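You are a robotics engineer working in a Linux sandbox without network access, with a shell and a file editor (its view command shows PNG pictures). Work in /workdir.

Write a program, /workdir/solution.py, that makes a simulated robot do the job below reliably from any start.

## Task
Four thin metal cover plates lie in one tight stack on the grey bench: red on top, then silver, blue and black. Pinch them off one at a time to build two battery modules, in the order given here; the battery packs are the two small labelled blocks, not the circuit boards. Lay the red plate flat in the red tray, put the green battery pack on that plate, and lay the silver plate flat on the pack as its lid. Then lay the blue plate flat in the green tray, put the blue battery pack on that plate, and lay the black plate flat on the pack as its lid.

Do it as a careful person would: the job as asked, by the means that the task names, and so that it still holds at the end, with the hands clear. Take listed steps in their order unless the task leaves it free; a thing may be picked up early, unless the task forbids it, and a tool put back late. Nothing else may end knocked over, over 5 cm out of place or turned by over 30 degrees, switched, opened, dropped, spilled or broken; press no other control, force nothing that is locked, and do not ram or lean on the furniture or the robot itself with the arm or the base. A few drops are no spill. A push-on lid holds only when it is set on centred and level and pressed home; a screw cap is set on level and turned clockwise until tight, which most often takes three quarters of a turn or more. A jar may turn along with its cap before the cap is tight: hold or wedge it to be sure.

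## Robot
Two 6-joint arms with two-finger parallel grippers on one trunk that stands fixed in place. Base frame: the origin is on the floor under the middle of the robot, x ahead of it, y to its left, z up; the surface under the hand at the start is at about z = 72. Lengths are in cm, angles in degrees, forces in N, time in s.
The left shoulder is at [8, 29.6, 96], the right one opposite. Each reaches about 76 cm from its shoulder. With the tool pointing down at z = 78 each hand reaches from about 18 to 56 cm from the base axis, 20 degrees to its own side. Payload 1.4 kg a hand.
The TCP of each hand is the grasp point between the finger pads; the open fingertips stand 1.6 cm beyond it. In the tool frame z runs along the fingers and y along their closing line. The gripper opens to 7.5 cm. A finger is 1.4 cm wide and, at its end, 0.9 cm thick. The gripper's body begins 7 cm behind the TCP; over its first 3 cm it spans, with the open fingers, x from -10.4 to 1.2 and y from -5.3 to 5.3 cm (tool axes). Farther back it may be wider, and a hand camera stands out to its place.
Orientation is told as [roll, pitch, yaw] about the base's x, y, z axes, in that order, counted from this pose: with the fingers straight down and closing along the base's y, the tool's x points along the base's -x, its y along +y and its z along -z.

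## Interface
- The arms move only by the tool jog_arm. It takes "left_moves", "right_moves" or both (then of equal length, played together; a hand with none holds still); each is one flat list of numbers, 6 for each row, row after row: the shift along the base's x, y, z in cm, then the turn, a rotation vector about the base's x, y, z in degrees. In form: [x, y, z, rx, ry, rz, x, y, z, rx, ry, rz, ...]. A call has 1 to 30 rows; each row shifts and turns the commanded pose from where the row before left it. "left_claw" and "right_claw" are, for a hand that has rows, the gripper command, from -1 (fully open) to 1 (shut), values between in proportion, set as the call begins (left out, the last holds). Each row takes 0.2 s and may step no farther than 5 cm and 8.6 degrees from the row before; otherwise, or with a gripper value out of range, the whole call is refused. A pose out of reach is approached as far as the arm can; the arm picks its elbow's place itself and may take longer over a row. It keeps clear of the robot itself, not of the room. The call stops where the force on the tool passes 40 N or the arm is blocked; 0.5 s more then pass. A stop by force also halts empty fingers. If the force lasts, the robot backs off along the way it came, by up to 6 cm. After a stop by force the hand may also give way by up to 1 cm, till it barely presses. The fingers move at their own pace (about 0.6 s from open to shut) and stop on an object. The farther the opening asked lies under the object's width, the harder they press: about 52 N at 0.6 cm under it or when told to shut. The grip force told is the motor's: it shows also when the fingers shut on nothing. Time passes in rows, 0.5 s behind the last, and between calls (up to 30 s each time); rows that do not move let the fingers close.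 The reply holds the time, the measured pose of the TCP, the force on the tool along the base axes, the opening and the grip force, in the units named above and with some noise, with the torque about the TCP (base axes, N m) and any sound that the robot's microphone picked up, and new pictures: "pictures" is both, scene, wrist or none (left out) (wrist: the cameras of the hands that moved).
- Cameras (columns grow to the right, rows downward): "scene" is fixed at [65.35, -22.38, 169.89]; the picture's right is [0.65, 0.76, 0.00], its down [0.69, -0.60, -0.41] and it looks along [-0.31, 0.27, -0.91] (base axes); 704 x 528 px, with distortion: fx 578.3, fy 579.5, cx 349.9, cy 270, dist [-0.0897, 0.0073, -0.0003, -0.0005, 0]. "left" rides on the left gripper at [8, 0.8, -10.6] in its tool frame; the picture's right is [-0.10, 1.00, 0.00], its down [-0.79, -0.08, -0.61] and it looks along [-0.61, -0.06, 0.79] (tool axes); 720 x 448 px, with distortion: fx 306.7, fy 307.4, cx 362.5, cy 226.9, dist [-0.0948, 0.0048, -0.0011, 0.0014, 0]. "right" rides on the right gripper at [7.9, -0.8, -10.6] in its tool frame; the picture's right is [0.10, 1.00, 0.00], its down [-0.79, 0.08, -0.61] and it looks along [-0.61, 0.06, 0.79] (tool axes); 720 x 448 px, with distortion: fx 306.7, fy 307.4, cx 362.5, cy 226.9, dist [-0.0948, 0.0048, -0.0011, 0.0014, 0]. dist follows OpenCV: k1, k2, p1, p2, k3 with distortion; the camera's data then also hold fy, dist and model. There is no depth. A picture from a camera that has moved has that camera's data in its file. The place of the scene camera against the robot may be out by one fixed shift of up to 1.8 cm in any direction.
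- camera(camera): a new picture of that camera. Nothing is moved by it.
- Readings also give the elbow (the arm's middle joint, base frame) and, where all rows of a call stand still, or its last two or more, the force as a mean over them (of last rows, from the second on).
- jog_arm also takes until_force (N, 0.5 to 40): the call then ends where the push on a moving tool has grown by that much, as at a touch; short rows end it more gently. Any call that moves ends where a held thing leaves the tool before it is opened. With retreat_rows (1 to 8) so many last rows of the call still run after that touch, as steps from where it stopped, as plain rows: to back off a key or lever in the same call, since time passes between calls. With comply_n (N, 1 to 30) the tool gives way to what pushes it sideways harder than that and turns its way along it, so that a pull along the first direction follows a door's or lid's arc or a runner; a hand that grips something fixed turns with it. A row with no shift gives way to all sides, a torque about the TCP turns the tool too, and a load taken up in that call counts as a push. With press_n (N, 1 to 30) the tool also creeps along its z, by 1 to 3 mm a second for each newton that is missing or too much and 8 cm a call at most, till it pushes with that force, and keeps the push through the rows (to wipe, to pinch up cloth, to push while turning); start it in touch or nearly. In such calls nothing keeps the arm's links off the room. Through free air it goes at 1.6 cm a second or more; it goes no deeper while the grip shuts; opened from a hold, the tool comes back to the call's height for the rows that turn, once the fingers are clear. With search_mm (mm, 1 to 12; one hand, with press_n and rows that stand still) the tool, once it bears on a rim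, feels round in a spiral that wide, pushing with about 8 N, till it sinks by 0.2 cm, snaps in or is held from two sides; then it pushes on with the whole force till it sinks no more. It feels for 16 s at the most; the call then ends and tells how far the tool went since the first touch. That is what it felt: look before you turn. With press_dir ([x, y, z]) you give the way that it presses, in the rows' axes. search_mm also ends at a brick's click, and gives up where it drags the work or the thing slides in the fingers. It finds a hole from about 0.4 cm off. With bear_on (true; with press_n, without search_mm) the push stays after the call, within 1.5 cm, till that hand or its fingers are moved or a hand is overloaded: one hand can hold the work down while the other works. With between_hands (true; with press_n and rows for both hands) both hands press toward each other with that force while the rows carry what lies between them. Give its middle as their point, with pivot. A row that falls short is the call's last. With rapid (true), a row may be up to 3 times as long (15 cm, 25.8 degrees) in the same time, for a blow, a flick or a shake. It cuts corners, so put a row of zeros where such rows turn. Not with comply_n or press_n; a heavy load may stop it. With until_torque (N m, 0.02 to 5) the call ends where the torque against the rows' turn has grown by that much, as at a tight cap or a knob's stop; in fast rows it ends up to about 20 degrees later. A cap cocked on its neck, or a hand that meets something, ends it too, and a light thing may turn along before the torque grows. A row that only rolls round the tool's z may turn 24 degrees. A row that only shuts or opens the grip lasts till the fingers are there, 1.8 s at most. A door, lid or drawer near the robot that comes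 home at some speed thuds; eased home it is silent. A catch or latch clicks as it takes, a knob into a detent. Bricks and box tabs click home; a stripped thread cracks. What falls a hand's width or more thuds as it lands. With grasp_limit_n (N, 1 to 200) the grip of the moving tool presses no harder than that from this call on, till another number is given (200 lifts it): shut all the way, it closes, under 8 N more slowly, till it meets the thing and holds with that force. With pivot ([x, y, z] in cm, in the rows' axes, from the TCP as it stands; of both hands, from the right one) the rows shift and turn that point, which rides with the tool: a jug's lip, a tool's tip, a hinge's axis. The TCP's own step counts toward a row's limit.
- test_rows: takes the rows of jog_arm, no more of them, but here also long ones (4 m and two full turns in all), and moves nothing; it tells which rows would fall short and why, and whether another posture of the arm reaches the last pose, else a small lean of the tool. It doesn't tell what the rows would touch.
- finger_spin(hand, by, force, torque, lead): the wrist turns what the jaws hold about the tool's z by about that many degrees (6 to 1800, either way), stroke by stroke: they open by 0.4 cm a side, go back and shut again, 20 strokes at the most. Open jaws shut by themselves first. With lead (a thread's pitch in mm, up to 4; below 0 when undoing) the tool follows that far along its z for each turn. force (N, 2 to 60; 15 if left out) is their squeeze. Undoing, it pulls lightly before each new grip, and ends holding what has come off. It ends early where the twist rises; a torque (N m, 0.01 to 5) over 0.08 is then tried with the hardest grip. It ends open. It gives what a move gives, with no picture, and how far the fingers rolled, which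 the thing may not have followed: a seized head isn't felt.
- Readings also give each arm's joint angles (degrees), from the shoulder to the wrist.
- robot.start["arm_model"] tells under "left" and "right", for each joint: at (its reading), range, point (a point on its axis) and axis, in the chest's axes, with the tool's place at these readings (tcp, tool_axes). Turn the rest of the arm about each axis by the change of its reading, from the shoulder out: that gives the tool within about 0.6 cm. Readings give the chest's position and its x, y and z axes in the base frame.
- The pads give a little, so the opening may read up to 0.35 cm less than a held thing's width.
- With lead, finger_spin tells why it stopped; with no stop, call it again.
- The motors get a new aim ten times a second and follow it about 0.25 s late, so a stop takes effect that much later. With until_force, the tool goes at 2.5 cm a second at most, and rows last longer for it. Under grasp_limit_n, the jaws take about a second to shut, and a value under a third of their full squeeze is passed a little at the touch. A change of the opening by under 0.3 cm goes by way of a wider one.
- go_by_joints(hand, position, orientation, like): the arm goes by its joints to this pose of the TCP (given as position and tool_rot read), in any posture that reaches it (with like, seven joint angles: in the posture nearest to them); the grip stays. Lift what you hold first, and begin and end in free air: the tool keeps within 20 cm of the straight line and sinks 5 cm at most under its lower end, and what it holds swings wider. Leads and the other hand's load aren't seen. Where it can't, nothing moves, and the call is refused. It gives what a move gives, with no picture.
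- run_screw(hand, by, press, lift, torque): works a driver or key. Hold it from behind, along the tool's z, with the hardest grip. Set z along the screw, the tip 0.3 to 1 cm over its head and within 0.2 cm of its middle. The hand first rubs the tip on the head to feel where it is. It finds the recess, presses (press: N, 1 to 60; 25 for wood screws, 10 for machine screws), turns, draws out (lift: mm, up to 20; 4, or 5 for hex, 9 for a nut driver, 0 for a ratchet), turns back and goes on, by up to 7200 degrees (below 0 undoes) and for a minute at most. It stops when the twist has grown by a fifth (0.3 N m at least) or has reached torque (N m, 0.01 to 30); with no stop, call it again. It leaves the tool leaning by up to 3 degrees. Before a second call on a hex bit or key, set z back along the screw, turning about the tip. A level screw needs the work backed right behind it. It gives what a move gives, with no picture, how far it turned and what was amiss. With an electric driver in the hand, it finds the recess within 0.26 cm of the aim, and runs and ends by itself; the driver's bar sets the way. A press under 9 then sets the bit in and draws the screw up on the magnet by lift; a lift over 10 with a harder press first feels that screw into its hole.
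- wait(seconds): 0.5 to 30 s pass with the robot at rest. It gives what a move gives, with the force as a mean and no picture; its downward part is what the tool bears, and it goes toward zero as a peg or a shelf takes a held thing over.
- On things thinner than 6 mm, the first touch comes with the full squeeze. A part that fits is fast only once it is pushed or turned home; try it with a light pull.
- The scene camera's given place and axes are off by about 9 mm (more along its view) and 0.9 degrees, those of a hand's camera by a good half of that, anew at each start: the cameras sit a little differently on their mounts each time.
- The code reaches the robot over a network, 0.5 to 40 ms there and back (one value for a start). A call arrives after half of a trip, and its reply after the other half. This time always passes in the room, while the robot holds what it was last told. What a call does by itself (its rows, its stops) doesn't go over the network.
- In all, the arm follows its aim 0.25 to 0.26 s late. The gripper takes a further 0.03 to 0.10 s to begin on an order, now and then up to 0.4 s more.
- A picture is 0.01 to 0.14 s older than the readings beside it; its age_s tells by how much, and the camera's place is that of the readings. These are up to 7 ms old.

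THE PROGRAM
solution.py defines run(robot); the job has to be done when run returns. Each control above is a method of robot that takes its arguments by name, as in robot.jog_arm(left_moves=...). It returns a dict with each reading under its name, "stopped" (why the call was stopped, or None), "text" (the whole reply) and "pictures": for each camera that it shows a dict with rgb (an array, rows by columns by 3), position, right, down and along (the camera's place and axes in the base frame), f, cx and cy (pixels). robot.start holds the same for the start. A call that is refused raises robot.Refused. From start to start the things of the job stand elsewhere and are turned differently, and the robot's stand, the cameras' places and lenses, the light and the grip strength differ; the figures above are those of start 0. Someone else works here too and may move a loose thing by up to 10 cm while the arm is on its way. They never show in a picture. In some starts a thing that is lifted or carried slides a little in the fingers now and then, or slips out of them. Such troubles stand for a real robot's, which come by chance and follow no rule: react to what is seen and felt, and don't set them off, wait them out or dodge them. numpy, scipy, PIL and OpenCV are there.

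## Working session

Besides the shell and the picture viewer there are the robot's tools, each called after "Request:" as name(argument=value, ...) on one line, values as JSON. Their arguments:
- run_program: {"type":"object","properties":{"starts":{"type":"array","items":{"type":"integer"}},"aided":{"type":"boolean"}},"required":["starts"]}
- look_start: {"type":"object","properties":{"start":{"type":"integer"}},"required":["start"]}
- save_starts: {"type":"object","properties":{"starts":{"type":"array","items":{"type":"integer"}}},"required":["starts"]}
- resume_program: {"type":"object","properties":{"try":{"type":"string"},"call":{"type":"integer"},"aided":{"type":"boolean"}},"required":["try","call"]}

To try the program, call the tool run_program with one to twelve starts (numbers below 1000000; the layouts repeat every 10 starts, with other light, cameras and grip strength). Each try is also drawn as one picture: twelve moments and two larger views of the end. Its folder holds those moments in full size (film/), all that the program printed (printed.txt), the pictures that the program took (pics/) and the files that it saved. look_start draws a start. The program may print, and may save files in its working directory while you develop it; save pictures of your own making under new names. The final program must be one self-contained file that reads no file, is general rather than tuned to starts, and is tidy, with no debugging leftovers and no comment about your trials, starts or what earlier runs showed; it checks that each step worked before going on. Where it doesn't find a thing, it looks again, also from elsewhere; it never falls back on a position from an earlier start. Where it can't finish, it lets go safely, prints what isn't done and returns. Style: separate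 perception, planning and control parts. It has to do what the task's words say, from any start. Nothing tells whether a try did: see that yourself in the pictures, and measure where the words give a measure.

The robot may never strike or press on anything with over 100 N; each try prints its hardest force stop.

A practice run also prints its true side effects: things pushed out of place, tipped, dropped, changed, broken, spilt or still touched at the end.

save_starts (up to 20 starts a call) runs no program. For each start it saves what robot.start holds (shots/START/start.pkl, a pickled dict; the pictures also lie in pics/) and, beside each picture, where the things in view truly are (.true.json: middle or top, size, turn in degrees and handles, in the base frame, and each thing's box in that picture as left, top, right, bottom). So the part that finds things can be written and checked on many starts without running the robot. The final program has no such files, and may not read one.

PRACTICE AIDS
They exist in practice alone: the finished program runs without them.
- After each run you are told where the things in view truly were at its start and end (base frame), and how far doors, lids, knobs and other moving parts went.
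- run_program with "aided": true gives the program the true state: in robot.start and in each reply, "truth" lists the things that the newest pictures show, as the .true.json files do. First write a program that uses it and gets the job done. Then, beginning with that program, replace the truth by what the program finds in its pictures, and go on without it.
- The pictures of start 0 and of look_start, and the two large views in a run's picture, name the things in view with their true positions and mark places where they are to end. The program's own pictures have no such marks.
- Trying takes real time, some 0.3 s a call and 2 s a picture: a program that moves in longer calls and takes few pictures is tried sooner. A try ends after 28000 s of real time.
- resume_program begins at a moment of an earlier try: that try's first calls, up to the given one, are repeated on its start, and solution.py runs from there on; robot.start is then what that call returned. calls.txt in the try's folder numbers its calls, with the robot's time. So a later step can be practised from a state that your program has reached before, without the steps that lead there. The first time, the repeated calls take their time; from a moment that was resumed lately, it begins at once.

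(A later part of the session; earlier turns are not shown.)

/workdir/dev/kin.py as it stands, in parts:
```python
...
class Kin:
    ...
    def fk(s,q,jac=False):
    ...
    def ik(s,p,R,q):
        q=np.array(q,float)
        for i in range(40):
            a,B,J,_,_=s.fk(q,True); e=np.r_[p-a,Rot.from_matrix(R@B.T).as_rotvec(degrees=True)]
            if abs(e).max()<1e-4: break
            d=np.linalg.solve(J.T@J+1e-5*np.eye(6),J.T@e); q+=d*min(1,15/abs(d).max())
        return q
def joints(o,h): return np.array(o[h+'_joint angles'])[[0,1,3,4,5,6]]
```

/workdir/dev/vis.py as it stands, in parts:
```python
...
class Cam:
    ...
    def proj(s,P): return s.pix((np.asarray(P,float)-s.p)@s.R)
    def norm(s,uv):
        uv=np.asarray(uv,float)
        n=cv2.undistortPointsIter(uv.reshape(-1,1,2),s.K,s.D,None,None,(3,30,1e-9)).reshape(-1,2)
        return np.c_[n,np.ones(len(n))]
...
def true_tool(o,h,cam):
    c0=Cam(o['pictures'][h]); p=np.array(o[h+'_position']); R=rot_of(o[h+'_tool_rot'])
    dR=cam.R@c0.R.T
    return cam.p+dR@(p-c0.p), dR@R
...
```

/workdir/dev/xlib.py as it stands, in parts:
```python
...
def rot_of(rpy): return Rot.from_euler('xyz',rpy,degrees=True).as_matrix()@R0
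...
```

View /workdir/pics/a.png

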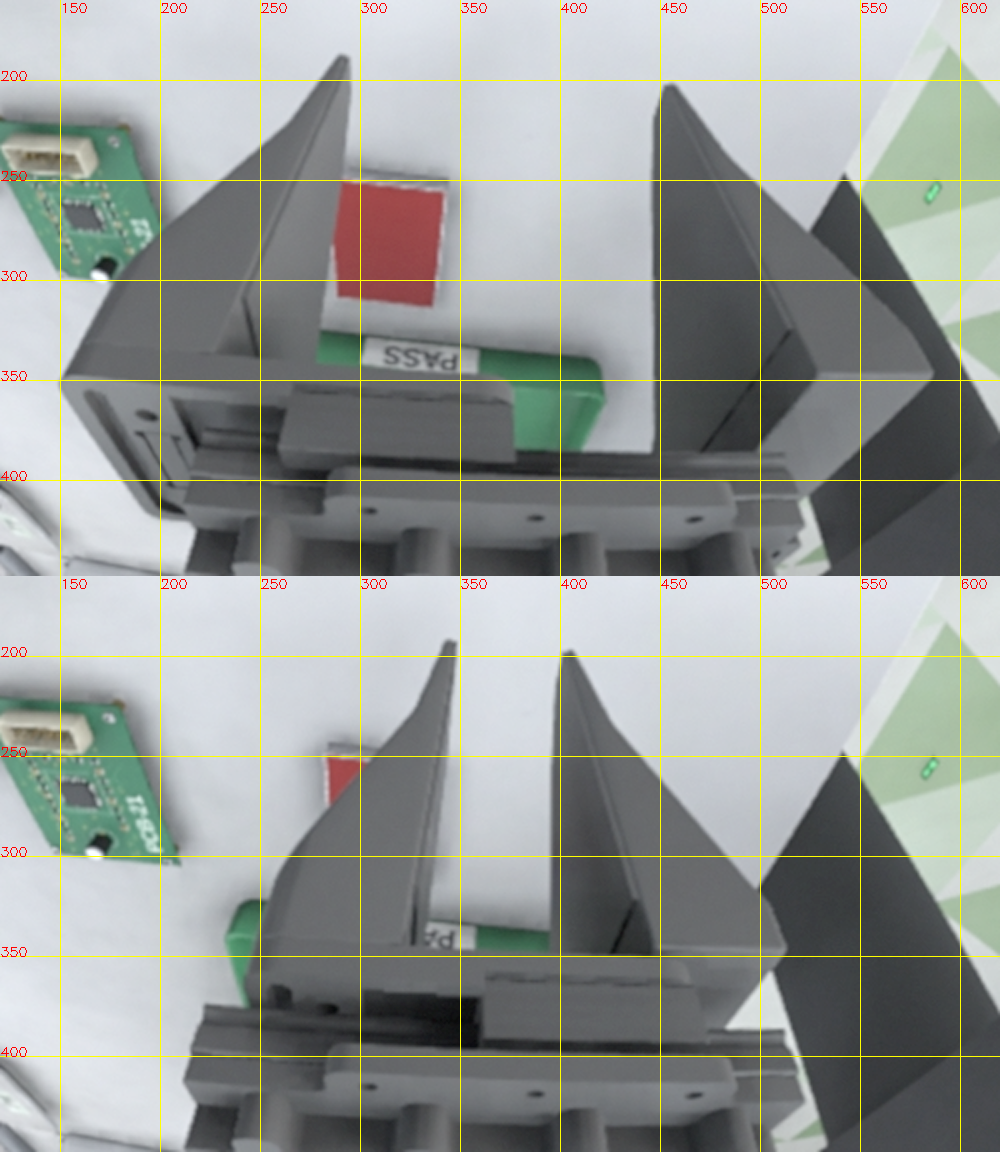

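```bash
cd /workdir/dev; cat > sil.py <<'EOF'
from vis import *
from kin import *
def ring(L,W,r,z):
    a=np.radians(np.linspace(0,90,4)); out=[]
    for k,(i,j) in enumerate(((1,1),(-1,1),(-1,-1),(1,-1))):
        out+= [[i*(L/2-r)+r*np.cos(t+k*np.pi/2),j*(W/2-r)+r*np.sin(t+k*np.pi/2),z] for t in a]
    return np.array(out)
def place(P,c,yaw): return P@Rot.from_euler('z',yaw,degrees=True).as_matrix().T+c
def outline(cam,P,step=4.):
    Pc=(P-cam.p)@cam.R
    if Pc[:,2].min()<1: return None
    n=Pc[:,:2]/Pc[:,2:]
    k=cv2.convexHull(n.astype(np.float32),returnPoints=False)[:,0]
    A,B=k,np.roll(k,-1); ln=np.linalg.norm(n[A]-n[B],axis=1)*cam.K[0,0]; cs=np.r_[0,np.cumsum(ln)]
    s=np.arange(step/2,cs[-1],step); e=np.searchsorted(cs,s)-1; t=(s-cs[e])/ln[e]
    za,zb=Pc[A[e],2],Pc[B[e],2]; t=t*za/(t*za+(1-t)*zb)
    W=np.zeros((len(s),len(P))); W[np.arange(len(s)),A[e]]=1-t; W[np.arange(len(s)),B[e]]+=t
    X=W@P; d=P[B[e]]-P[A[e]]; uv=cam.proj(X); tg=cam.proj(X+d*1e-3)-uv; tg/=np.linalg.norm(tg,axis=1)[:,None]
    nr=np.c_[tg[:,1],-tg[:,0]]
    ok=np.linalg.norm(((X-cam.p)@cam.R)[:,:2]/((X-cam.p)@cam.R)[:,2:],axis=1)<1.8
    return W[ok],uv[ok],nr[ok]
def fmask(cam0,o,h,grow=22):
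    p=np.array(o[h+'_position']); R=rot_of(o[h+'_tool_rot']); op=o[h+'_opening']/2
    m=np.zeros(cam0.rgb.shape[:2],np.uint8)
    for s in(-1,1):
        P=np.array([[0,0,1.6],[0,.3,1.6],[-.7,0,0],[-1.9,0,-6],[1.2,1.7,-5.5],[1.2,0,-5.5]]); P[:,1]=s*(P[:,1]+op)
        cv2.fillConvexPoly(m,cv2.convexHull(cam0.proj(p+P@R.T).astype(np.int32)),1)
    m[345:,200:540]=1
    return cv2.dilate(m,cv2.getStructuringElement(2,(2*grow+1,)*2))
def chroma(rgb):
    im=rgb.astype(np.float32); s=im[::6,::6].reshape(-1,3); l=s.mean(1)
    g=s[(np.ptp(s,axis=1)<.25*l)&(l>np.percentile(l,50))&(l<245)]
    w=np.median(g/g.mean(1)[:,None],0); im=im/w
    return dict(red=im[...,0]-(im[...,1]+im[...,2])/2,green=im[...,1]-im[...,0],blue=im[...,2]-im[...,0])
def measure(f,mask,uv,nr,rng):
    s=np.arange(-rng-3,rng+3.01,.5); S=uv[:,None]+nr[:,None]*s[None,:,None]
    pr=map_coordinates(f,[S[...,1],S[...,0]],order=1,cval=np.nan)
    pr[map_coordinates(mask,[S[...,1],S[...,0]],order=0)>0]=np.nan
    g=(pr[:,4:-8]-pr[:,8:-4]); ins=pr[:,:-12]; out=pr[:,12:]
    sc=np.nan_to_num(np.where((out<.35*ins)&(ins>12)&(out>-12),g,0))
    s=s[6:-6]; k=np.argmax(sc*np.exp(-.5*(s/rng)**2),1); k=np.clip(k,1,len(s)-2); i=np.arange(len(uv))
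    a,b,c=g[i,k-1],g[i,k],g[i,k+1]
    with np.errstate(all='ignore'): o=s[k]+.5*np.clip(.5*(a-c)/(a-2*b+c),-1,1)
    return o,(sc[i,k]>5)&np.isfinite(o)
def solve_cam(cam,mask,objs,rngs=(45,30,20,12,8,5,3,3)):
    p0,R0=cam.p.copy(),cam.R.copy(); F=chroma(cam.rgb); x=np.zeros(6)
    def st(x): cam.p=p0+x[:3]; cam.R=Rot.from_rotvec(x[3:],degrees=True).as_matrix()@R0
    for rng in rngs:
        obs=[]
        for name,P,col in objs:
            ol=outline(cam,P)
            if ol is None or not len(ol[0]): continue
            W,uv,nr=ol; o,ok=measure(F[col],mask,uv,nr,rng)
            obs.append((name,W[ok],(uv+nr*o[:,None])[ok],nr[ok],W[ok]@P))
        X,U,N=[np.vstack([b[k] for b in obs]) for k in(4,2,3)]
        def res(x): st(x); return np.r_[((cam.proj(X)-U)*N).sum(1)/max(.5,rng/5),x[:3]/1.5,x[3:]/3]
        r=least_squares(res,x,loss='cauchy'); x=r.x; st(x)
    return obs,r.fun[:-6]*max(.5,rng/5),np.sqrt(np.diag(np.linalg.inv(r.jac.T@r.jac)))
TRAY=np.vstack([ring(19.6,12.6,1.,0),ring(20,13,1.,2.5)])
EOF
cat > a1.py <<'EOF'
from sil import *
np.set_printoptions(precision=2,suppress=True,linewidth=200)
D=[]
for run in ('004_start7','004_start17','004_start27'):
  L=pickle.load(open('../runs/%s/log.pkl'%run,'rb'))
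  T={t['name']:t for t in L[0][2]['truth']}
  objs=[(n,place(TRAY,T[n]['centre'][:2]+[72],T[n]['yaw']),n.split()[0]) for n in('green pass tray','red rework tray')]
  for i,(t,k,o) in enumerate(L):
    if t!='survey': continue
    h=list(o['pictures'])[0]; cam=Cam(o['pictures'][h]); m=fmask(cam,o,h)
    obs,r,sd=solve_cam(cam,m,objs); p,R=true_tool(o,h,cam)
    D.append(dict(run=run,h=h,i=i,obs=obs,cam=(cam.p,cam.R),r=r))
    if run=='004_start7': print(i,h,len(r),round(np.median(abs(r)),2),round((abs(r)<1).mean(),2),o[h+'_tool_rot'],p-o[h+'_position'],Rot.from_matrix(R@rot_of(o[h+'_tool_rot']).T).as_rotvec(degrees=True))
    if run=='004_start7' and i==7:
        im=cv2.resize(cam.rgb,None,fx=2,fy=2); im[cv2.resize(m,None,fx=2,fy=2)>0]//=2
        for b in obs:
            for u in b[2]: cv2.circle(im,tuple((u*2+.5).round().astype(int)),1,(255,255,0),-1)
        cv2.imwrite('../pics/a.png',im[:,:,::-1])
pickle.dump(D,open('D.pkl','wb'))
EOF
python3 a1.py
```

```text
5 right 222 0.38 0.76 [0.0, -29.7, 52.7] [ 0.56 -0.86  0.2 ] [-1.34  0.41  3.79]
6 right 197 0.38 0.75 [0.3, -15.1, 32.6] [-0.13 -0.39  0.29] [-1.25  0.17  4.08]
7 right 140 0.34 0.76 [-0.4, -14.9, 95.1] [ 0.39 -0.07  0.11] [1.17 0.4  3.9 ]
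8 right 207 0.27 0.81 [0.4, -0.1, -1.5] [ 0.05 -0.77  0.15] [-0.18  0.47  3.81]
9 right 107 0.33 0.74 [-0.3, -29.7, 94.7] [ 0.28 -0.11  0.13] [ 1.67 -0.98  3.32]
10 right 206 0.26 0.87 [0.4, -0.2, -5.5] [ 0.2  -0.86 -0.01] [-1.03  0.69  3.73]
11 right 114 0.36 0.74 [0.1, 0.9, 54.8] [ 0.19 -0.39 -0.11] [ 1.33 -0.    3.77]
12 right 163 0.34 0.85 [-0.2, -14.4, 40.3] [ 0.16 -0.54  0.23] [-0.61  0.66  4.36]
13 right 271 0.16 0.83 [-0.6, -15.4, 82.8] [ 0.6  -0.48  0.04] [-0.37  0.34  3.84]
14 right 315 0.18 0.97 [0.3, -0.3, 13.1] [ 0.45 -0.79  0.14] [-0.38  1.    3.78]
15 right 122 0.49 0.77 [0.1, 0.5, 53.9] [ 1.01 -0.07  1.15] [-1.72  4.53  4.91]
16 right 288 0.2 0.89 [0.3, -0.2, -12.2] [-0.21 -0.52  0.21] [-0.18  0.53  4.06]
17 right 253 0.16 0.87 [0.5, -15.0, -15.0] [-0.08 -0.96 -0.16] [-2.23  0.85  3.75]
18 right 293 0.2 0.94 [0.1, -0.6, 18.5] [ 0.26 -0.6   0.09] [-0.72  0.8   4.03]
19 right 268 0.2 0.87 [-0.7, 0.6, 7.6] [ 0.07 -0.64  0.08] [-0.74  0.95  4.07]
20 right 160 0.26 0.79 [0.5, -14.4, 89.8] [ 0.39 -0.11  0.1 ] [0.81 0.47 4.03]
21 right 325 0.22 0.9 [0.7, -15.3, -0.4] [ 0.03 -0.98 -0.12] [-2.05  0.65  3.86]
22 right 165 0.3 0.79 [0.0, -14.8, 51.1] [ 0.3  -0.48  0.16] [-0.13  0.47  4.25]
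28 left 282 0.22 0.82 [0.1, -0.5, -55.0] [-0.48 -1.45 -0.72] [-3.6  -4.43  1.99]
29 left 262 0.11 0.92 [-0.2, -14.1, -78.4] [-0.41 -1.34 -0.1 ] [-2.85 -5.01  1.83]
30 left 248 0.23 0.85 [0.4, -14.9, 20.3] [-0.88 -1.77 -0.24] [-4.23 -4.64  1.78]
31 left 154 0.16 0.92 [0.4, -30.2, -58.6] [-0.06 -0.38  0.64] [-1.76 -5.71  1.66]
32 left 118 0.14 0.97 [0.3, -15.3, -54.0] [-0.03 -0.6   0.07] [-2.32 -5.87  1.96]
33 left 238 0.13 0.84 [0.4, -15.2, -77.2] [-0.28 -1.22  0.01] [-2.93 -5.18  2.06]
34 left 303 0.12 0.94 [0.4, -0.3, -123.8] [-0.27 -1.23 -0.33] [-3.36 -4.77  2.  ]
35 left 169 0.14 0.92 [-0.5, 0.3, -90.8] [-0.12 -0.85 -0.28] [-1.97 -5.58  1.59]
36 left 277 0.16 0.93 [-0.3, -14.4, -57.7] [-0.34 -1.36 -0.1 ] [-3.28 -4.74  1.96]
37 left 287 0.23 0.85 [0.1, -14.8, 3.1] [-0.63 -1.52 -0.04] [-3.72 -5.09  1.49]
38 left 281 0.14 0.94 [0.5, -0.2, -61.1] [-0.51 -1.24 -0.75] [-3.22 -5.25  2.08]
39 left 307 0.18 0.95 [0.4, 0.6, -25.0] [-0.75 -1.53 -0.85] [-3.55 -4.48  1.9 ]
40 left 216 0.27 0.87 [0.3, -29.6, -0.5] [-0.98 -1.59  0.3 ] [-4.75 -4.49  1.57]
41 left 308 0.21 0.88 [-0.3, -30.5, -17.8] [-1.17 -1.77  0.31] [-5.1  -3.73  1.65]
42 left 176 0.33 0.89 [0.7, -0.3, -31.0] [-0.36 -1.11 -0.74] [-2.8  -6.1   1.74]
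43 left 281 0.25 0.86 [-0.6, -14.9, 6.6] [-1.09 -1.93 -0.45] [-4.48 -4.11  1.73]
44 left 144 0.16 0.97 [-0.1, -14.5, -53.7] [ 0.13 -0.4   0.15] [-1.85 -5.55  1.68]
45 left 286 0.29 0.83 [-0.6, -15.1, 8.0] [-0.66 -1.48 -0.06] [-4.04 -5.06  1.81]
```

```bash
cd /workdir/dev; cat > a2.py <<'EOF'
from sil import *
np.set_printoptions(precision=2,suppress=True,linewidth=200)
D=pickle.load(open('D.pkl','rb'))
def torque(K,q):
    p,R,J,A,P=K.fk(q,True); g=np.array([0,0,-.0981])
    C=[(P[1]+P[2])/2,(P[2]+P[3])/2,P[3]+(P[5]-P[3])*.5,P[5],p+R@[-3.5,0,-11]]; M=[1.2,1.,.45,.4,.8]
    return np.array([0]+[sum(M[k]*A[i]@np.cross(C[k]-P[i],g) for k in range(i-1,5)) for i in range(1,6)])
G={}
for run in ('004_start7','004_start17','004_start27'):
  L=pickle.load(open('../runs/%s/log.pkl'%run,'rb'))
  T={t['name']:t for t in L[0][2]['truth']}
  for h in('right','left'):
    K=Kin(L[0][2],h); E=[]
    for d in D:
        if d['run']!=run or d['h']!=h or (abs(d['r'])<1).mean()<.7: continue
        o=L[d['i']][2]; p=np.array(o[h+'_position']); R=rot_of(o[h+'_tool_rot']); q=K.ik(p,R,joints(o,h)); c=Cam(o['pictures'][h])
        keep=abs(d['r'])<2.5
        E.append(dict(q=q,qp=K.ik(np.array(L[d['i']-1][2][h+'_position']),rot_of(L[d['i']-1][2][h+'_tool_rot']),joints(L[d['i']-1][2],h)),tau=torque(K,q),c=c,mp=(c.p-p)@R,mR=R.T@c.R,obs=d['obs'],keep=keep))
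    def shape(s): return np.vstack([ring(20+s[0],13+s[0],1+s[1],0),ring(20+s[2],13+s[2],1+s[3],2.5+s[4])])
    def res(x,pr=True):
        out=[]; S=shape(x[18:23]); PP={n:place(S,T[n]['centre'][:2]+[72],T[n]['yaw']) for n in('green pass tray','red rework tray')}
        for j,e in enumerate(E):
            p,R=K.fk(e['q']+x[:6]+x[6:12]*e['tau']+x[23+6*j:29+6*j]); c=e['c']
            c.p=p+R@(e['mp']+x[12:15]); c.R=R@Rot.from_rotvec(x[15:18],degrees=True).as_matrix()@e['mR']
            out.append(np.concatenate([((c.proj(b[1]@PP[b[0]])-b[2])*b[3]).sum(1) for b in e['obs']])[e['keep']][::3]/.5)
        return np.concatenate(out+[x[:6]/3,x[6:12]/1.,x[12:15]/.3,x[15:18]/.3,x[18:23]/.5,x[23:]/.25])
    r=least_squares(res,np.zeros(23+6*len(E)),max_nfev=15); x=r.x
    print(run,h,'off',x[:6],'comp',x[6:12],'mount',x[12:18],'shape',x[18:23],'res',np.median(abs(r.fun))*.5)
    N=x[23:].reshape(-1,6); print('   nuis sd',N.std(0),'corr dir',np.array([np.mean(N[:,k]*np.sign([e['q'][k]-e['qp'][k] for e in E])) for k in range(6)]))
    G[run,h]=(np.array([e['tau'] for e in E]),N+x[6:12]*np.array([e['tau'] for e in E]),np.array([e['q'] for e in E]))
W,H=240,150; im=np.full((H*6,W*6,3),255,np.uint8)
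for r,(k,(t,n,q)) in enumerate(G.items()):
    for j in range(6):
        a=t[:,j] if j else q[:,0]; b=n[:,j]-n[:,j].mean(); cv2.rectangle(im,(j*W,r*H),(j*W+W,r*H+H),(0,0,0))
        cv2.putText(im,'%.1f..%.1f'%(a.min(),a.max()),(j*W+3,r*H+12),0,.4,(0,0,0))
        for u,v in zip(a,b): cv2.circle(im,(int(j*W+10+(u-a.min())/np.ptp(a)*(W-20)),int(r*H+H/2-v*H/3)),3,(0,0,200),-1)
cv2.imwrite('../pics/a.png',im)
EOF
time python3 a2.py
```

```text
004_start7 right off [-0.34  1.36  0.66  0.74 -0.58 -4.36] comp [ 0.    0.01 -0.29  0.52 -0.04 -0.01] mount [-0.11 -0.21 -0.37  0.04 -0.52  0.01] shape [-0.34 -0.08 -0.   -0.03 -0.34] res 0.2344166599298923
   nuis sd [0.28 0.14 0.17 0.15 0.18 0.17] corr dir [-0.22 -0.02 -0.02 -0.05  0.    0.06]
004_start7 left off [ 1.92 -5.97  0.63 -7.24  1.07  3.53] comp [-0.    0.26  0.78  2.51  0.28  0.  ] mount [ 0.75 -0.17  0.85 -0.54 -0.07  0.02] shape [-0.39 -0.1  -0.03 -0.02 -0.27] res 0.2111033363273696
   nuis sd [0.32 0.33 0.5  0.39 0.33 0.25] corr dir [-0.02  0.07 -0.03 -0.14 -0.05 -0.02]
004_start17 right off [-0.34  1.25 -0.2   0.99 -0.36 -4.23] comp [ 0.   -0.02 -0.1  -0.02 -0.42  0.  ] mount [ 0.08  0.45 -0.72  0.15 -0.18 -0.14] shape [-0.36 -0.08  0.04  0.   -0.29] res 0.1857193491781674
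   nuis sd [0.25 0.06 0.18 0.13 0.1  0.08] corr dir [-0.2   0.01  0.1   0.03  0.02  0.  ]
004_start17 left off [ 2.19 -3.78 -6.83 -7.95  1.1   3.4 ] comp [ 0.    0.04  2.42  1.72  0.45 -0.  ] mount [-0.35  0.01  0.24  0.22 -0.17 -0.05] shape [-0.33 -0.11  0.    0.01 -0.29] res 0.23729580079687407
   nuis sd [0.53 0.5  1.06 0.71 0.42 0.32] corr dir [-0.24 -0.04 -0.69 -0.08 -0.12 -0.03]
004_start27 right off [-0.44  1.38 -2.84  0.68 -0.31 -4.09] comp [-0.   -0.01  0.47 -0.88 -0.11 -0.01] mount [ 0.11 -0.32 -0.19 -0.35  0.11  0.02] shape [-0.23 -0.05  0.03 -0.01 -0.39] res 0.17768245181356293
   nuis sd [0.3  0.24 0.25 0.3  0.45 0.39] corr dir [-0.11 -0.   -0.01 -0.08 -0.07  0.11]
004_start27 left off [ 1.96 -6.2  -1.12 -6.58  1.13  3.29] comp [ 0.    0.25  1.19  2.85  1.45 -0.  ] mount [ 0.18 -0.43  0.71 -0.6  -0.84  0.06] shape [-0.3  -0.11 -0.04 -0.04 -0.31] res 0.22110139820844332
   nuis sd [0.44 0.48 0.75 0.5  0.38 0.37] corr dir [-0.14 -0.15  0.03 -0.06 -0.04 -0.09]
real	0m52.593s
user	0m57.989s
sys	0m0.256s
```

View /workdir/pics/a.png

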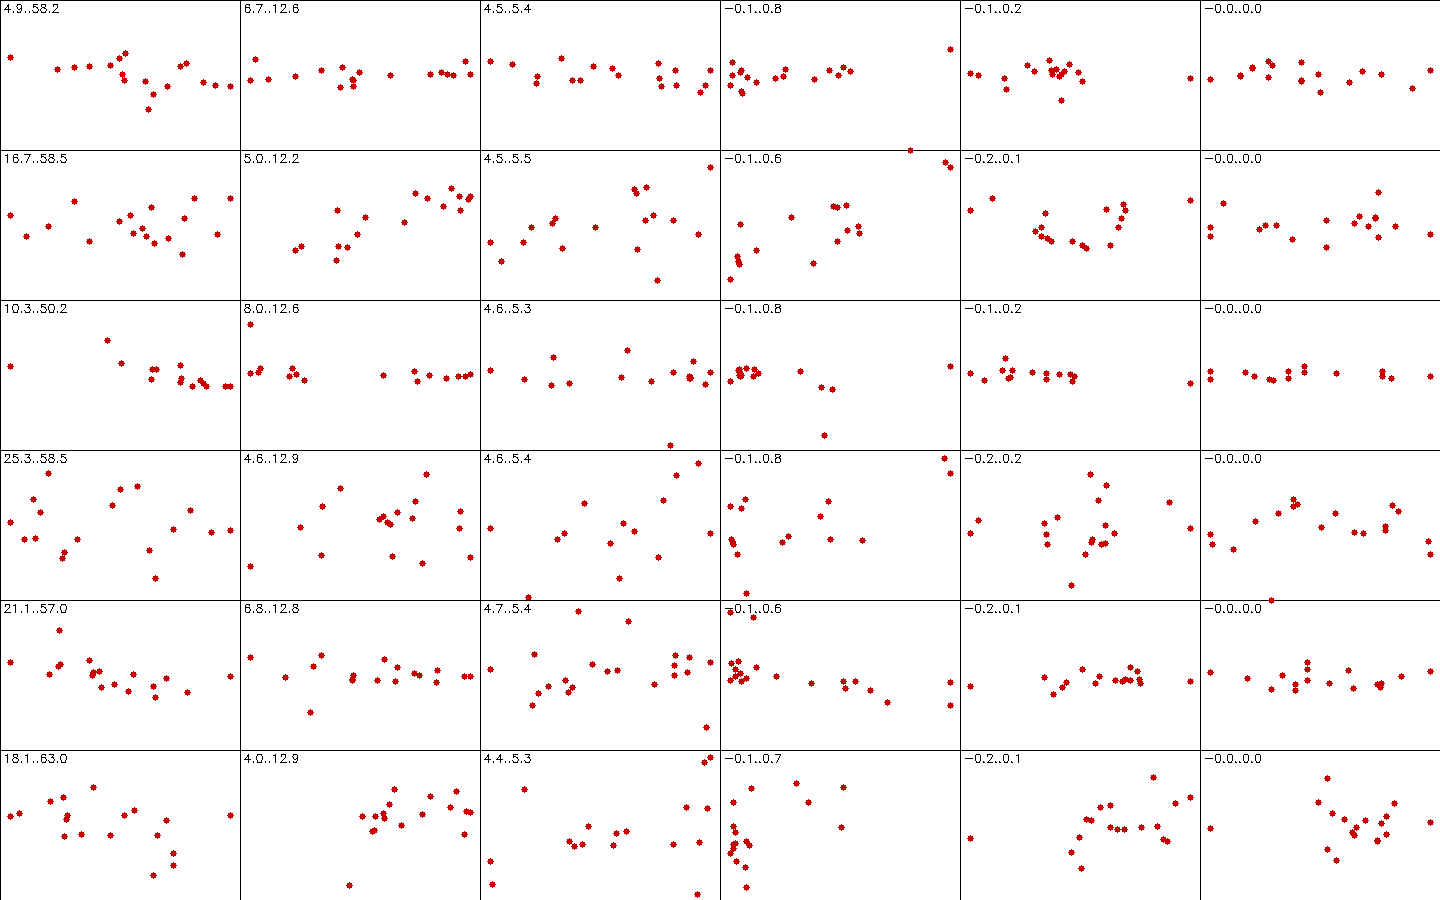

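```bash
cd /workdir/dev; cat > a3.py <<'EOF'
from sil import *
import sil
np.set_printoptions(precision=2,suppress=True,linewidth=200)
TR=np.vstack([ring(19.67,12.67,.9,0),ring(20,13,1.,2.2)])
def torque(K,q):
    p,R,J,A,P=K.fk(q,True); g=np.array([0,0,-.0981])
    C=[(P[1]+P[2])/2,(P[2]+P[3])/2,P[3]+(P[5]-P[3])*.5,P[5],p+R@[-3.5,0,-11]]; M=[1.2,1.,.45,.4,.8]
    return np.array([0]+[sum(M[k]*A[i]@np.cross(C[k]-P[i],g) for k in range(i-1,5)) for i in range(1,6)])
out={}
for run in ('004_start7','004_start17','004_start27','004_start0'):
  L=pickle.load(open('../runs/%s/log.pkl'%run,'rb'))
  T={t['name']:t for t in L[0][2]['truth']}
  for i,(t,k,o) in enumerate(L):
    if t!='survey': continue
    T.update({t['name']:t for t in o['truth']})
    objs=[(n,place(TR,T[n]['centre'][:2]+[72],T[n]['yaw']),n.split()[0]) for n in('green pass tray','red rework tray')]
    h=list(o['pictures'])[0]; cam=Cam(o['pictures'][h]); m=fmask(cam,o,h); K=Kin(L[0][2],h)
    obs,r,sd=solve_cam(cam,m,objs); p,R=true_tool(o,h,cam)
    if (abs(r)<1).mean()<.72: continue
    X,U,N=[np.vstack([b[k] for b in obs])[abs(r)<1.5] for k in(4,2,3)]
    Jm=[]; p0,R0=cam.p.copy(),cam.R.copy(); u0=cam.proj(X)
    for j in range(6):
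        d=np.zeros(6); d[j]=1e-3; dR=Rot.from_rotvec(d[3:],degrees=True).as_matrix(); cam.p=p+d[:3]+dR@(p0-p); cam.R=dR@R0
        Jm.append(((cam.proj(X)-u0)*N).sum(1)*1e3)
    Jm=np.array(Jm).T; C=np.linalg.inv(Jm.T@Jm/len(X)*30/.5**2)
    pr=np.array(o[h+'_position']); Rr=rot_of(o[h+'_tool_rot']); q=K.ik(pr,Rr,joints(o,h))
    out.setdefault((run,h),[]).append(dict(q=q,dq=q-joints(L[i-1][2],h),K=K,p=p,R=R,pr=pr,Rr=Rr,C=C,tau=torque(K,q)))
pickle.dump(out,open('E.pkl','wb'))
EOF
python3 a3.py; cat > a4.py <<'EOF'
from sil import *
np.set_printoptions(precision=2,suppress=True,linewidth=200)
E=pickle.load(open('E.pkl','rb'))
def sk(v): return np.array([[0,-v[2],v[1]],[v[2],0,-v[0]],[-v[1],v[0],0]])
def feats(e,which):
    K=e['K']; p,R,J,A,P=K.fk(e['q'],True); F=[];S=[]
    def add(M,s): F.append(M); S.extend(np.broadcast_to(s,M.shape[1]))
    def twist(c,Rl,st,sr): add(np.block([[Rl,-sk(p-c)@Rl*np.pi/180],[np.zeros((3,3)),Rl]]),[st]*3+[sr]*3)
    add(J,3.); twist(p+R@[8,0,-10.6],R,.35,.35)
    if 'tau' in which: add(J*e['tau'],np.array([0,.2,.4,1,1,0])+1e-6)
    if 'dir' in which: add(J*np.sign(e['dq']),.3)
    if 'sin' in which: add(J*np.sin(np.radians(e['q'])),1.5); add(J*np.cos(np.radians(e['q'])),1.5)
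    if 'tool' in which: twist(p,R,.5,3)
    if 'base' in which: twist(P[0],np.eye(3),1,1.5)
    if 'world' in which: twist(p,np.eye(3),1,3)
    if 'yawed' in which: twist(p,np.array([np.cross(A[1],[0,0,1]),A[1],[0,0,1]]).T,1,3)
    if 'len' in which: add(np.array([np.r_[(P[i+1]-P[i])/np.linalg.norm(P[i+1]-P[i]),0,0,0] for i in range(1,5)]).T,.6)
    return np.hstack(F),np.array(S)
def fit(es,which,show=False):
    Fs=[feats(e,which) for e in es]; S=Fs[0][1]; Y=[np.r_[e['p']-e['pr'],Rot.from_matrix(e['R']@e['Rr'].T).as_rotvec(degrees=True)] for e in es]
    Ws=[np.linalg.inv(e['C']+np.diag([.07,.07,.05,.15,.15,.15])**2) for e in es]
    H=np.diag(1/S**2)+sum(f.T@W@f for (f,_),W in zip(Fs,Ws)); x=np.linalg.solve(H,sum(f.T@W@y for (f,_),W,y in zip(Fs,Ws,Y)))
    r=[y-f@x for (f,_),y in zip(Fs,Y)]; chi=sum(a@W@a for a,W in zip(r,Ws))
    if show: print(x,'\n rms',np.sqrt(np.mean(np.square(r),0)))
    return chi+np.sum((x/S)**2)+np.linalg.slogdet(H)[1]+2*np.log(S).sum()
if __name__=='__main__':
  print(list(E),[len(v) for v in E.values()])
  for w in ([],['tau'],['dir'],['sin'],['tool'],['base'],['world'],['yawed'],['len'],['dir','tau','len'],['dir','sin'],['dir','world'],['dir','yawed'],['dir','tool'],['dir','base'],['dir','tau','sin','tool','base','world','yawed','len']):
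    print(np.array([fit(es,w) for es in E.values()]).round(0),w)
EOF
python3 a4.py
```

```text
[('004_start7', 'right'), ('004_start7', 'left'), ('004_start17', 'right'), ('004_start17', 'left'), ('004_start27', 'right'), ('004_start27', 'left'), ('004_start0', 'right'), ('004_start0', 'left')] [18, 18, 17, 18, 17, 18, 18, 18]
[ 444. 1204.  738. 1832.  259. 1862.  292. 2669.] []
[ 422.  482.  720.  841.  240.  963.  219. 2140.] ['tau']
[ 359. 1125.  659. 1148.  216. 1651.  273. 2360.] ['dir']
[ 382.  455.  687.  737.  234.  860.  229. 1683.] ['sin']
[ 454. 1208.  746. 1839.  270. 1851.  301. 2675.] ['tool']
[ 353.  202.  682.  209.  211.  477.  176. 2455.] ['base']
[ 360.  245.  706.  239.  230.  456.  180. 2220.] ['world']
[ 401.  319.  699.  374.  246.  612.  183. 2402.] ['yawed']
[ 402.  418.  714.  487.  253.  761.  181. 2039.] ['len']
[ 333.  387.  661.  431.  206.  583.  204. 1778.] ['dir', 'tau', 'len']
[ 354.  470.  678.  725.  225.  842.  243. 1591.] ['dir', 'sin']
[ 319.  239.  666.  232.  205.  449.  193. 1960.] ['dir', 'world']
[ 344.  338.  656.  355.  213.  605.  198. 2186.] ['dir', 'yawed']
[ 368. 1129.  667. 1157.  227. 1644.  283. 2363.] ['dir', 'tool']
[ 311.  191.  647.  198.  187.  466.  188. 2132.] ['dir', 'base']
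[ 363.  253.  659.  257.  252.  415.  255. 1300.] ['dir', 'tau', 'sin', 'tool', 'base', 'world', 'yawed', 'len']
```

```bash
cd /workdir/dev; cat > a5.py <<'EOF'
from a4 import *
def rob(es,which):
    es=list(es)
    while True:
        Fs=[feats(e,which) for e in es]; S=Fs[0][1]; Y=[np.r_[e['p']-e['pr'],Rot.from_matrix(e['R']@e['Rr'].T).as_rotvec(degrees=True)] for e in es]
        Ws=[np.linalg.inv(e['C']+np.diag([.07,.07,.05,.15,.15,.15])**2) for e in es]
        H=np.diag(1/S**2)+sum(f.T@W@f for (f,_),W in zip(Fs,Ws)); x=np.linalg.solve(H,sum(f.T@W@y for (f,_),W,y in zip(Fs,Ws,Y)))
        c=[(y-f@x)@W@(y-f@x) for (f,_),y,W in zip(Fs,Y,Ws)]
        if max(c)<30: return es
        es.pop(int(np.argmax(c)))
G={k:rob(es,['base','dir','tau','len']) for k,es in E.items()}
print([len(v) for v in G.values()])
for w in ([],['base'],['world'],['base','dir'],['base','dir','tau'],['base','dir','len'],['base','dir','sin'],['base','dir','tool'],['base','dir','world'],['world','dir','tau'],['dir','tau','sin','tool','base','world','yawed','len']):
    print(np.array([fit(es,w) for es in G.values()]).round(0),w)
print('off6 mount6 tau6 dir6 base6')
for k,es in G.items(): print(k); fit(es,['base','dir','tau'],True)
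EOF
python3 a5.py
```

```text
[16, 18, 14, 18, 17, 17, 18, 16]
[ 279. 1204.  190. 1832.  259. 1489.  292.  594.] []
[195. 202. 149. 209. 211. 200. 176. 195.] ['base']
[205. 245. 150. 239. 230. 224. 180. 208.] ['world']
[160. 191. 142. 198. 187. 189. 188. 193.] ['base', 'dir']
[165. 194. 149. 199. 191. 193. 193. 195.] ['base', 'dir', 'tau']
[168. 198. 149. 201. 193. 188. 192. 193.] ['base', 'dir', 'len']
[189. 212. 170. 224. 209. 212. 214. 217.] ['base', 'dir', 'sin']
[169. 202. 149. 205. 198. 191. 198. 194.] ['base', 'dir', 'tool']
[170. 202. 156. 207. 200. 192. 195. 199.] ['base', 'dir', 'world']
[171. 236. 157. 221. 205. 219. 201. 207.] ['world', 'dir', 'tau']
[221. 253. 200. 257. 252. 240. 255. 240.] ['dir', 'tau', 'sin', 'tool', 'base', 'world', 'yawed', 'len']
off6 mount6 tau6 dir6 base6
('004_start7', 'right')
[-0.01  0.13  1.41  0.8  -0.89 -3.95  0.08 -0.19 -0.27  0.01 -0.5  -0.01  0.    0.05 -0.18  0.58  0.27 -0.   -0.18 -0.05 -0.05 -0.04 -0.06 -0.01  0.72  0.08 -0.34  0.14 -0.68 -0.  ] 
 rms [0.06 0.04 0.05 0.13 0.21 0.08]
('004_start7', 'left')
[-0.13 -0.59  0.22 -5.62 -0.03  1.62  0.11  0.13  0.28 -0.09  0.21 -0.05  0.    0.07 -0.06  0.18 -0.03  0.   -0.13  0.01 -0.01 -0.05 -0.06 -0.06 -2.39 -0.04 -0.44  0.38 -0.95  0.03] 
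 rms [0.04 0.06 0.09 0.2  0.22 0.15]
('004_start17', 'right')
[-0.14  0.9   0.06  0.79 -0.88 -4.02  0.21  0.5  -0.5   0.22 -0.22 -0.16  0.   -0.01  0.03  0.2   0.73  0.   -0.14 -0.01  0.02 -0.02  0.02 -0.03  0.46  0.01 -0.    0.06 -0.59 -0.03] 
 rms [0.05 0.02 0.05 0.07 0.14 0.05]
('004_start17', 'left')
[-0.08 -0.36 -0.56 -5.28  0.17  1.41 -0.83 -0.12  0.    0.5  -0.04  0.01  0.    0.07  0.04  0.28  0.59  0.   -0.15  0.04  0.03  0.01 -0.01 -0.07 -2.39  0.03 -0.5   0.08 -0.88  0.02] 
 rms [0.05 0.05 0.05 0.17 0.13 0.09]
('004_start27', 'right')
[-0.1  -0.12 -0.2   1.41 -1.03 -3.8   0.23 -0.36 -0.04 -0.13 -0.02  0.03  0.    0.04  0.03  0.46  0.74 -0.   -0.16 -0.05  0.   -0.02  0.   -0.01  0.57 -0.02 -0.51 -0.2  -0.39 -0.02] 
 rms [0.08 0.14 0.2  0.67 0.22 0.09]
('004_start27', 'left')
[-0.23  0.3  -1.01 -5.53  0.    1.2  -0.69 -0.4  -0.24 -0.8  -0.29  0.07  0.    0.04  0.15  0.25  0.38 -0.   -0.14  0.01  0.01  0.   -0.05 -0.05 -2.56  0.05 -0.49  0.04 -1.22  0.06] 
 rms [0.04 0.05 0.06 0.13 0.16 0.06]
('004_start0', 'right')
[ 0.19  0.93 -0.02 -2.26  0.65 -1.55  0.08 -0.44 -0.34 -0.12  0.2   0.07  0.    0.01  0.13  0.04  0.69  0.   -0.1  -0.04 -0.04  0.01 -0.01 -0.05 -0.64 -0.01 -0.17  0.37 -1.14  0.05] 
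 rms [0.06 0.06 0.08 0.17 0.18 0.21]
('004_start0', 'left')
[ 0.32 -0.24  0.84  3.26  1.23  1.85  0.3  -0.04 -0.97 -0.34  0.4  -0.02  0.    0.07 -0.09  0.63  0.07 -0.   -0.11 -0.02 -0.03 -0.02 -0.05  0.01  1.69  0.01 -0.61 -0.01 -0.95 -0.08] 
 rms [0.1  0.05 0.1  0.21 0.29 0.15]
```

```bash
cd /workdir/dev; cat > a6.py <<'EOF'
from sil import *
import json
np.set_printoptions(precision=2,suppress=True,linewidth=200)
rows=[[],[],[]]
def crop(rgb,b,half):
    c=((b[0]+b[2])/2,(b[1]+b[3])/2); return cv2.resize(cv2.getRectSubPix(rgb,(2*half,2*half),c),(200,200),interpolation=cv2.INTER_CUBIC)
for s in range(20):
    st=pickle.load(open(f'../shots/{s}/start.pkl','rb'))
    for k,cam in ((0,'left'),(2,'scene')):
        for t in json.load(open(f'../shots/{s}/pics/000_{cam}.true.json'))['things']:
            if t['name']=='battery pack' and 'box' in t and (cam=='scene' or t['box'][3]<230 and t['box'][1]>5): rows[k].append(crop(st['pictures'][cam]['rgb'],t['box'],55 if k==0 else 35))
a=rows[0][:14]; b=rows[2][:28:2]
cv2.imwrite('../pics/a.png',np.vstack([np.hstack(a[:7]),np.hstack(a[7:14]),np.hstack(b[:7]),np.hstack(b[7:14])])[:,:,::-1])
EOF
python3 a6.py
```

```text
(no output)
```

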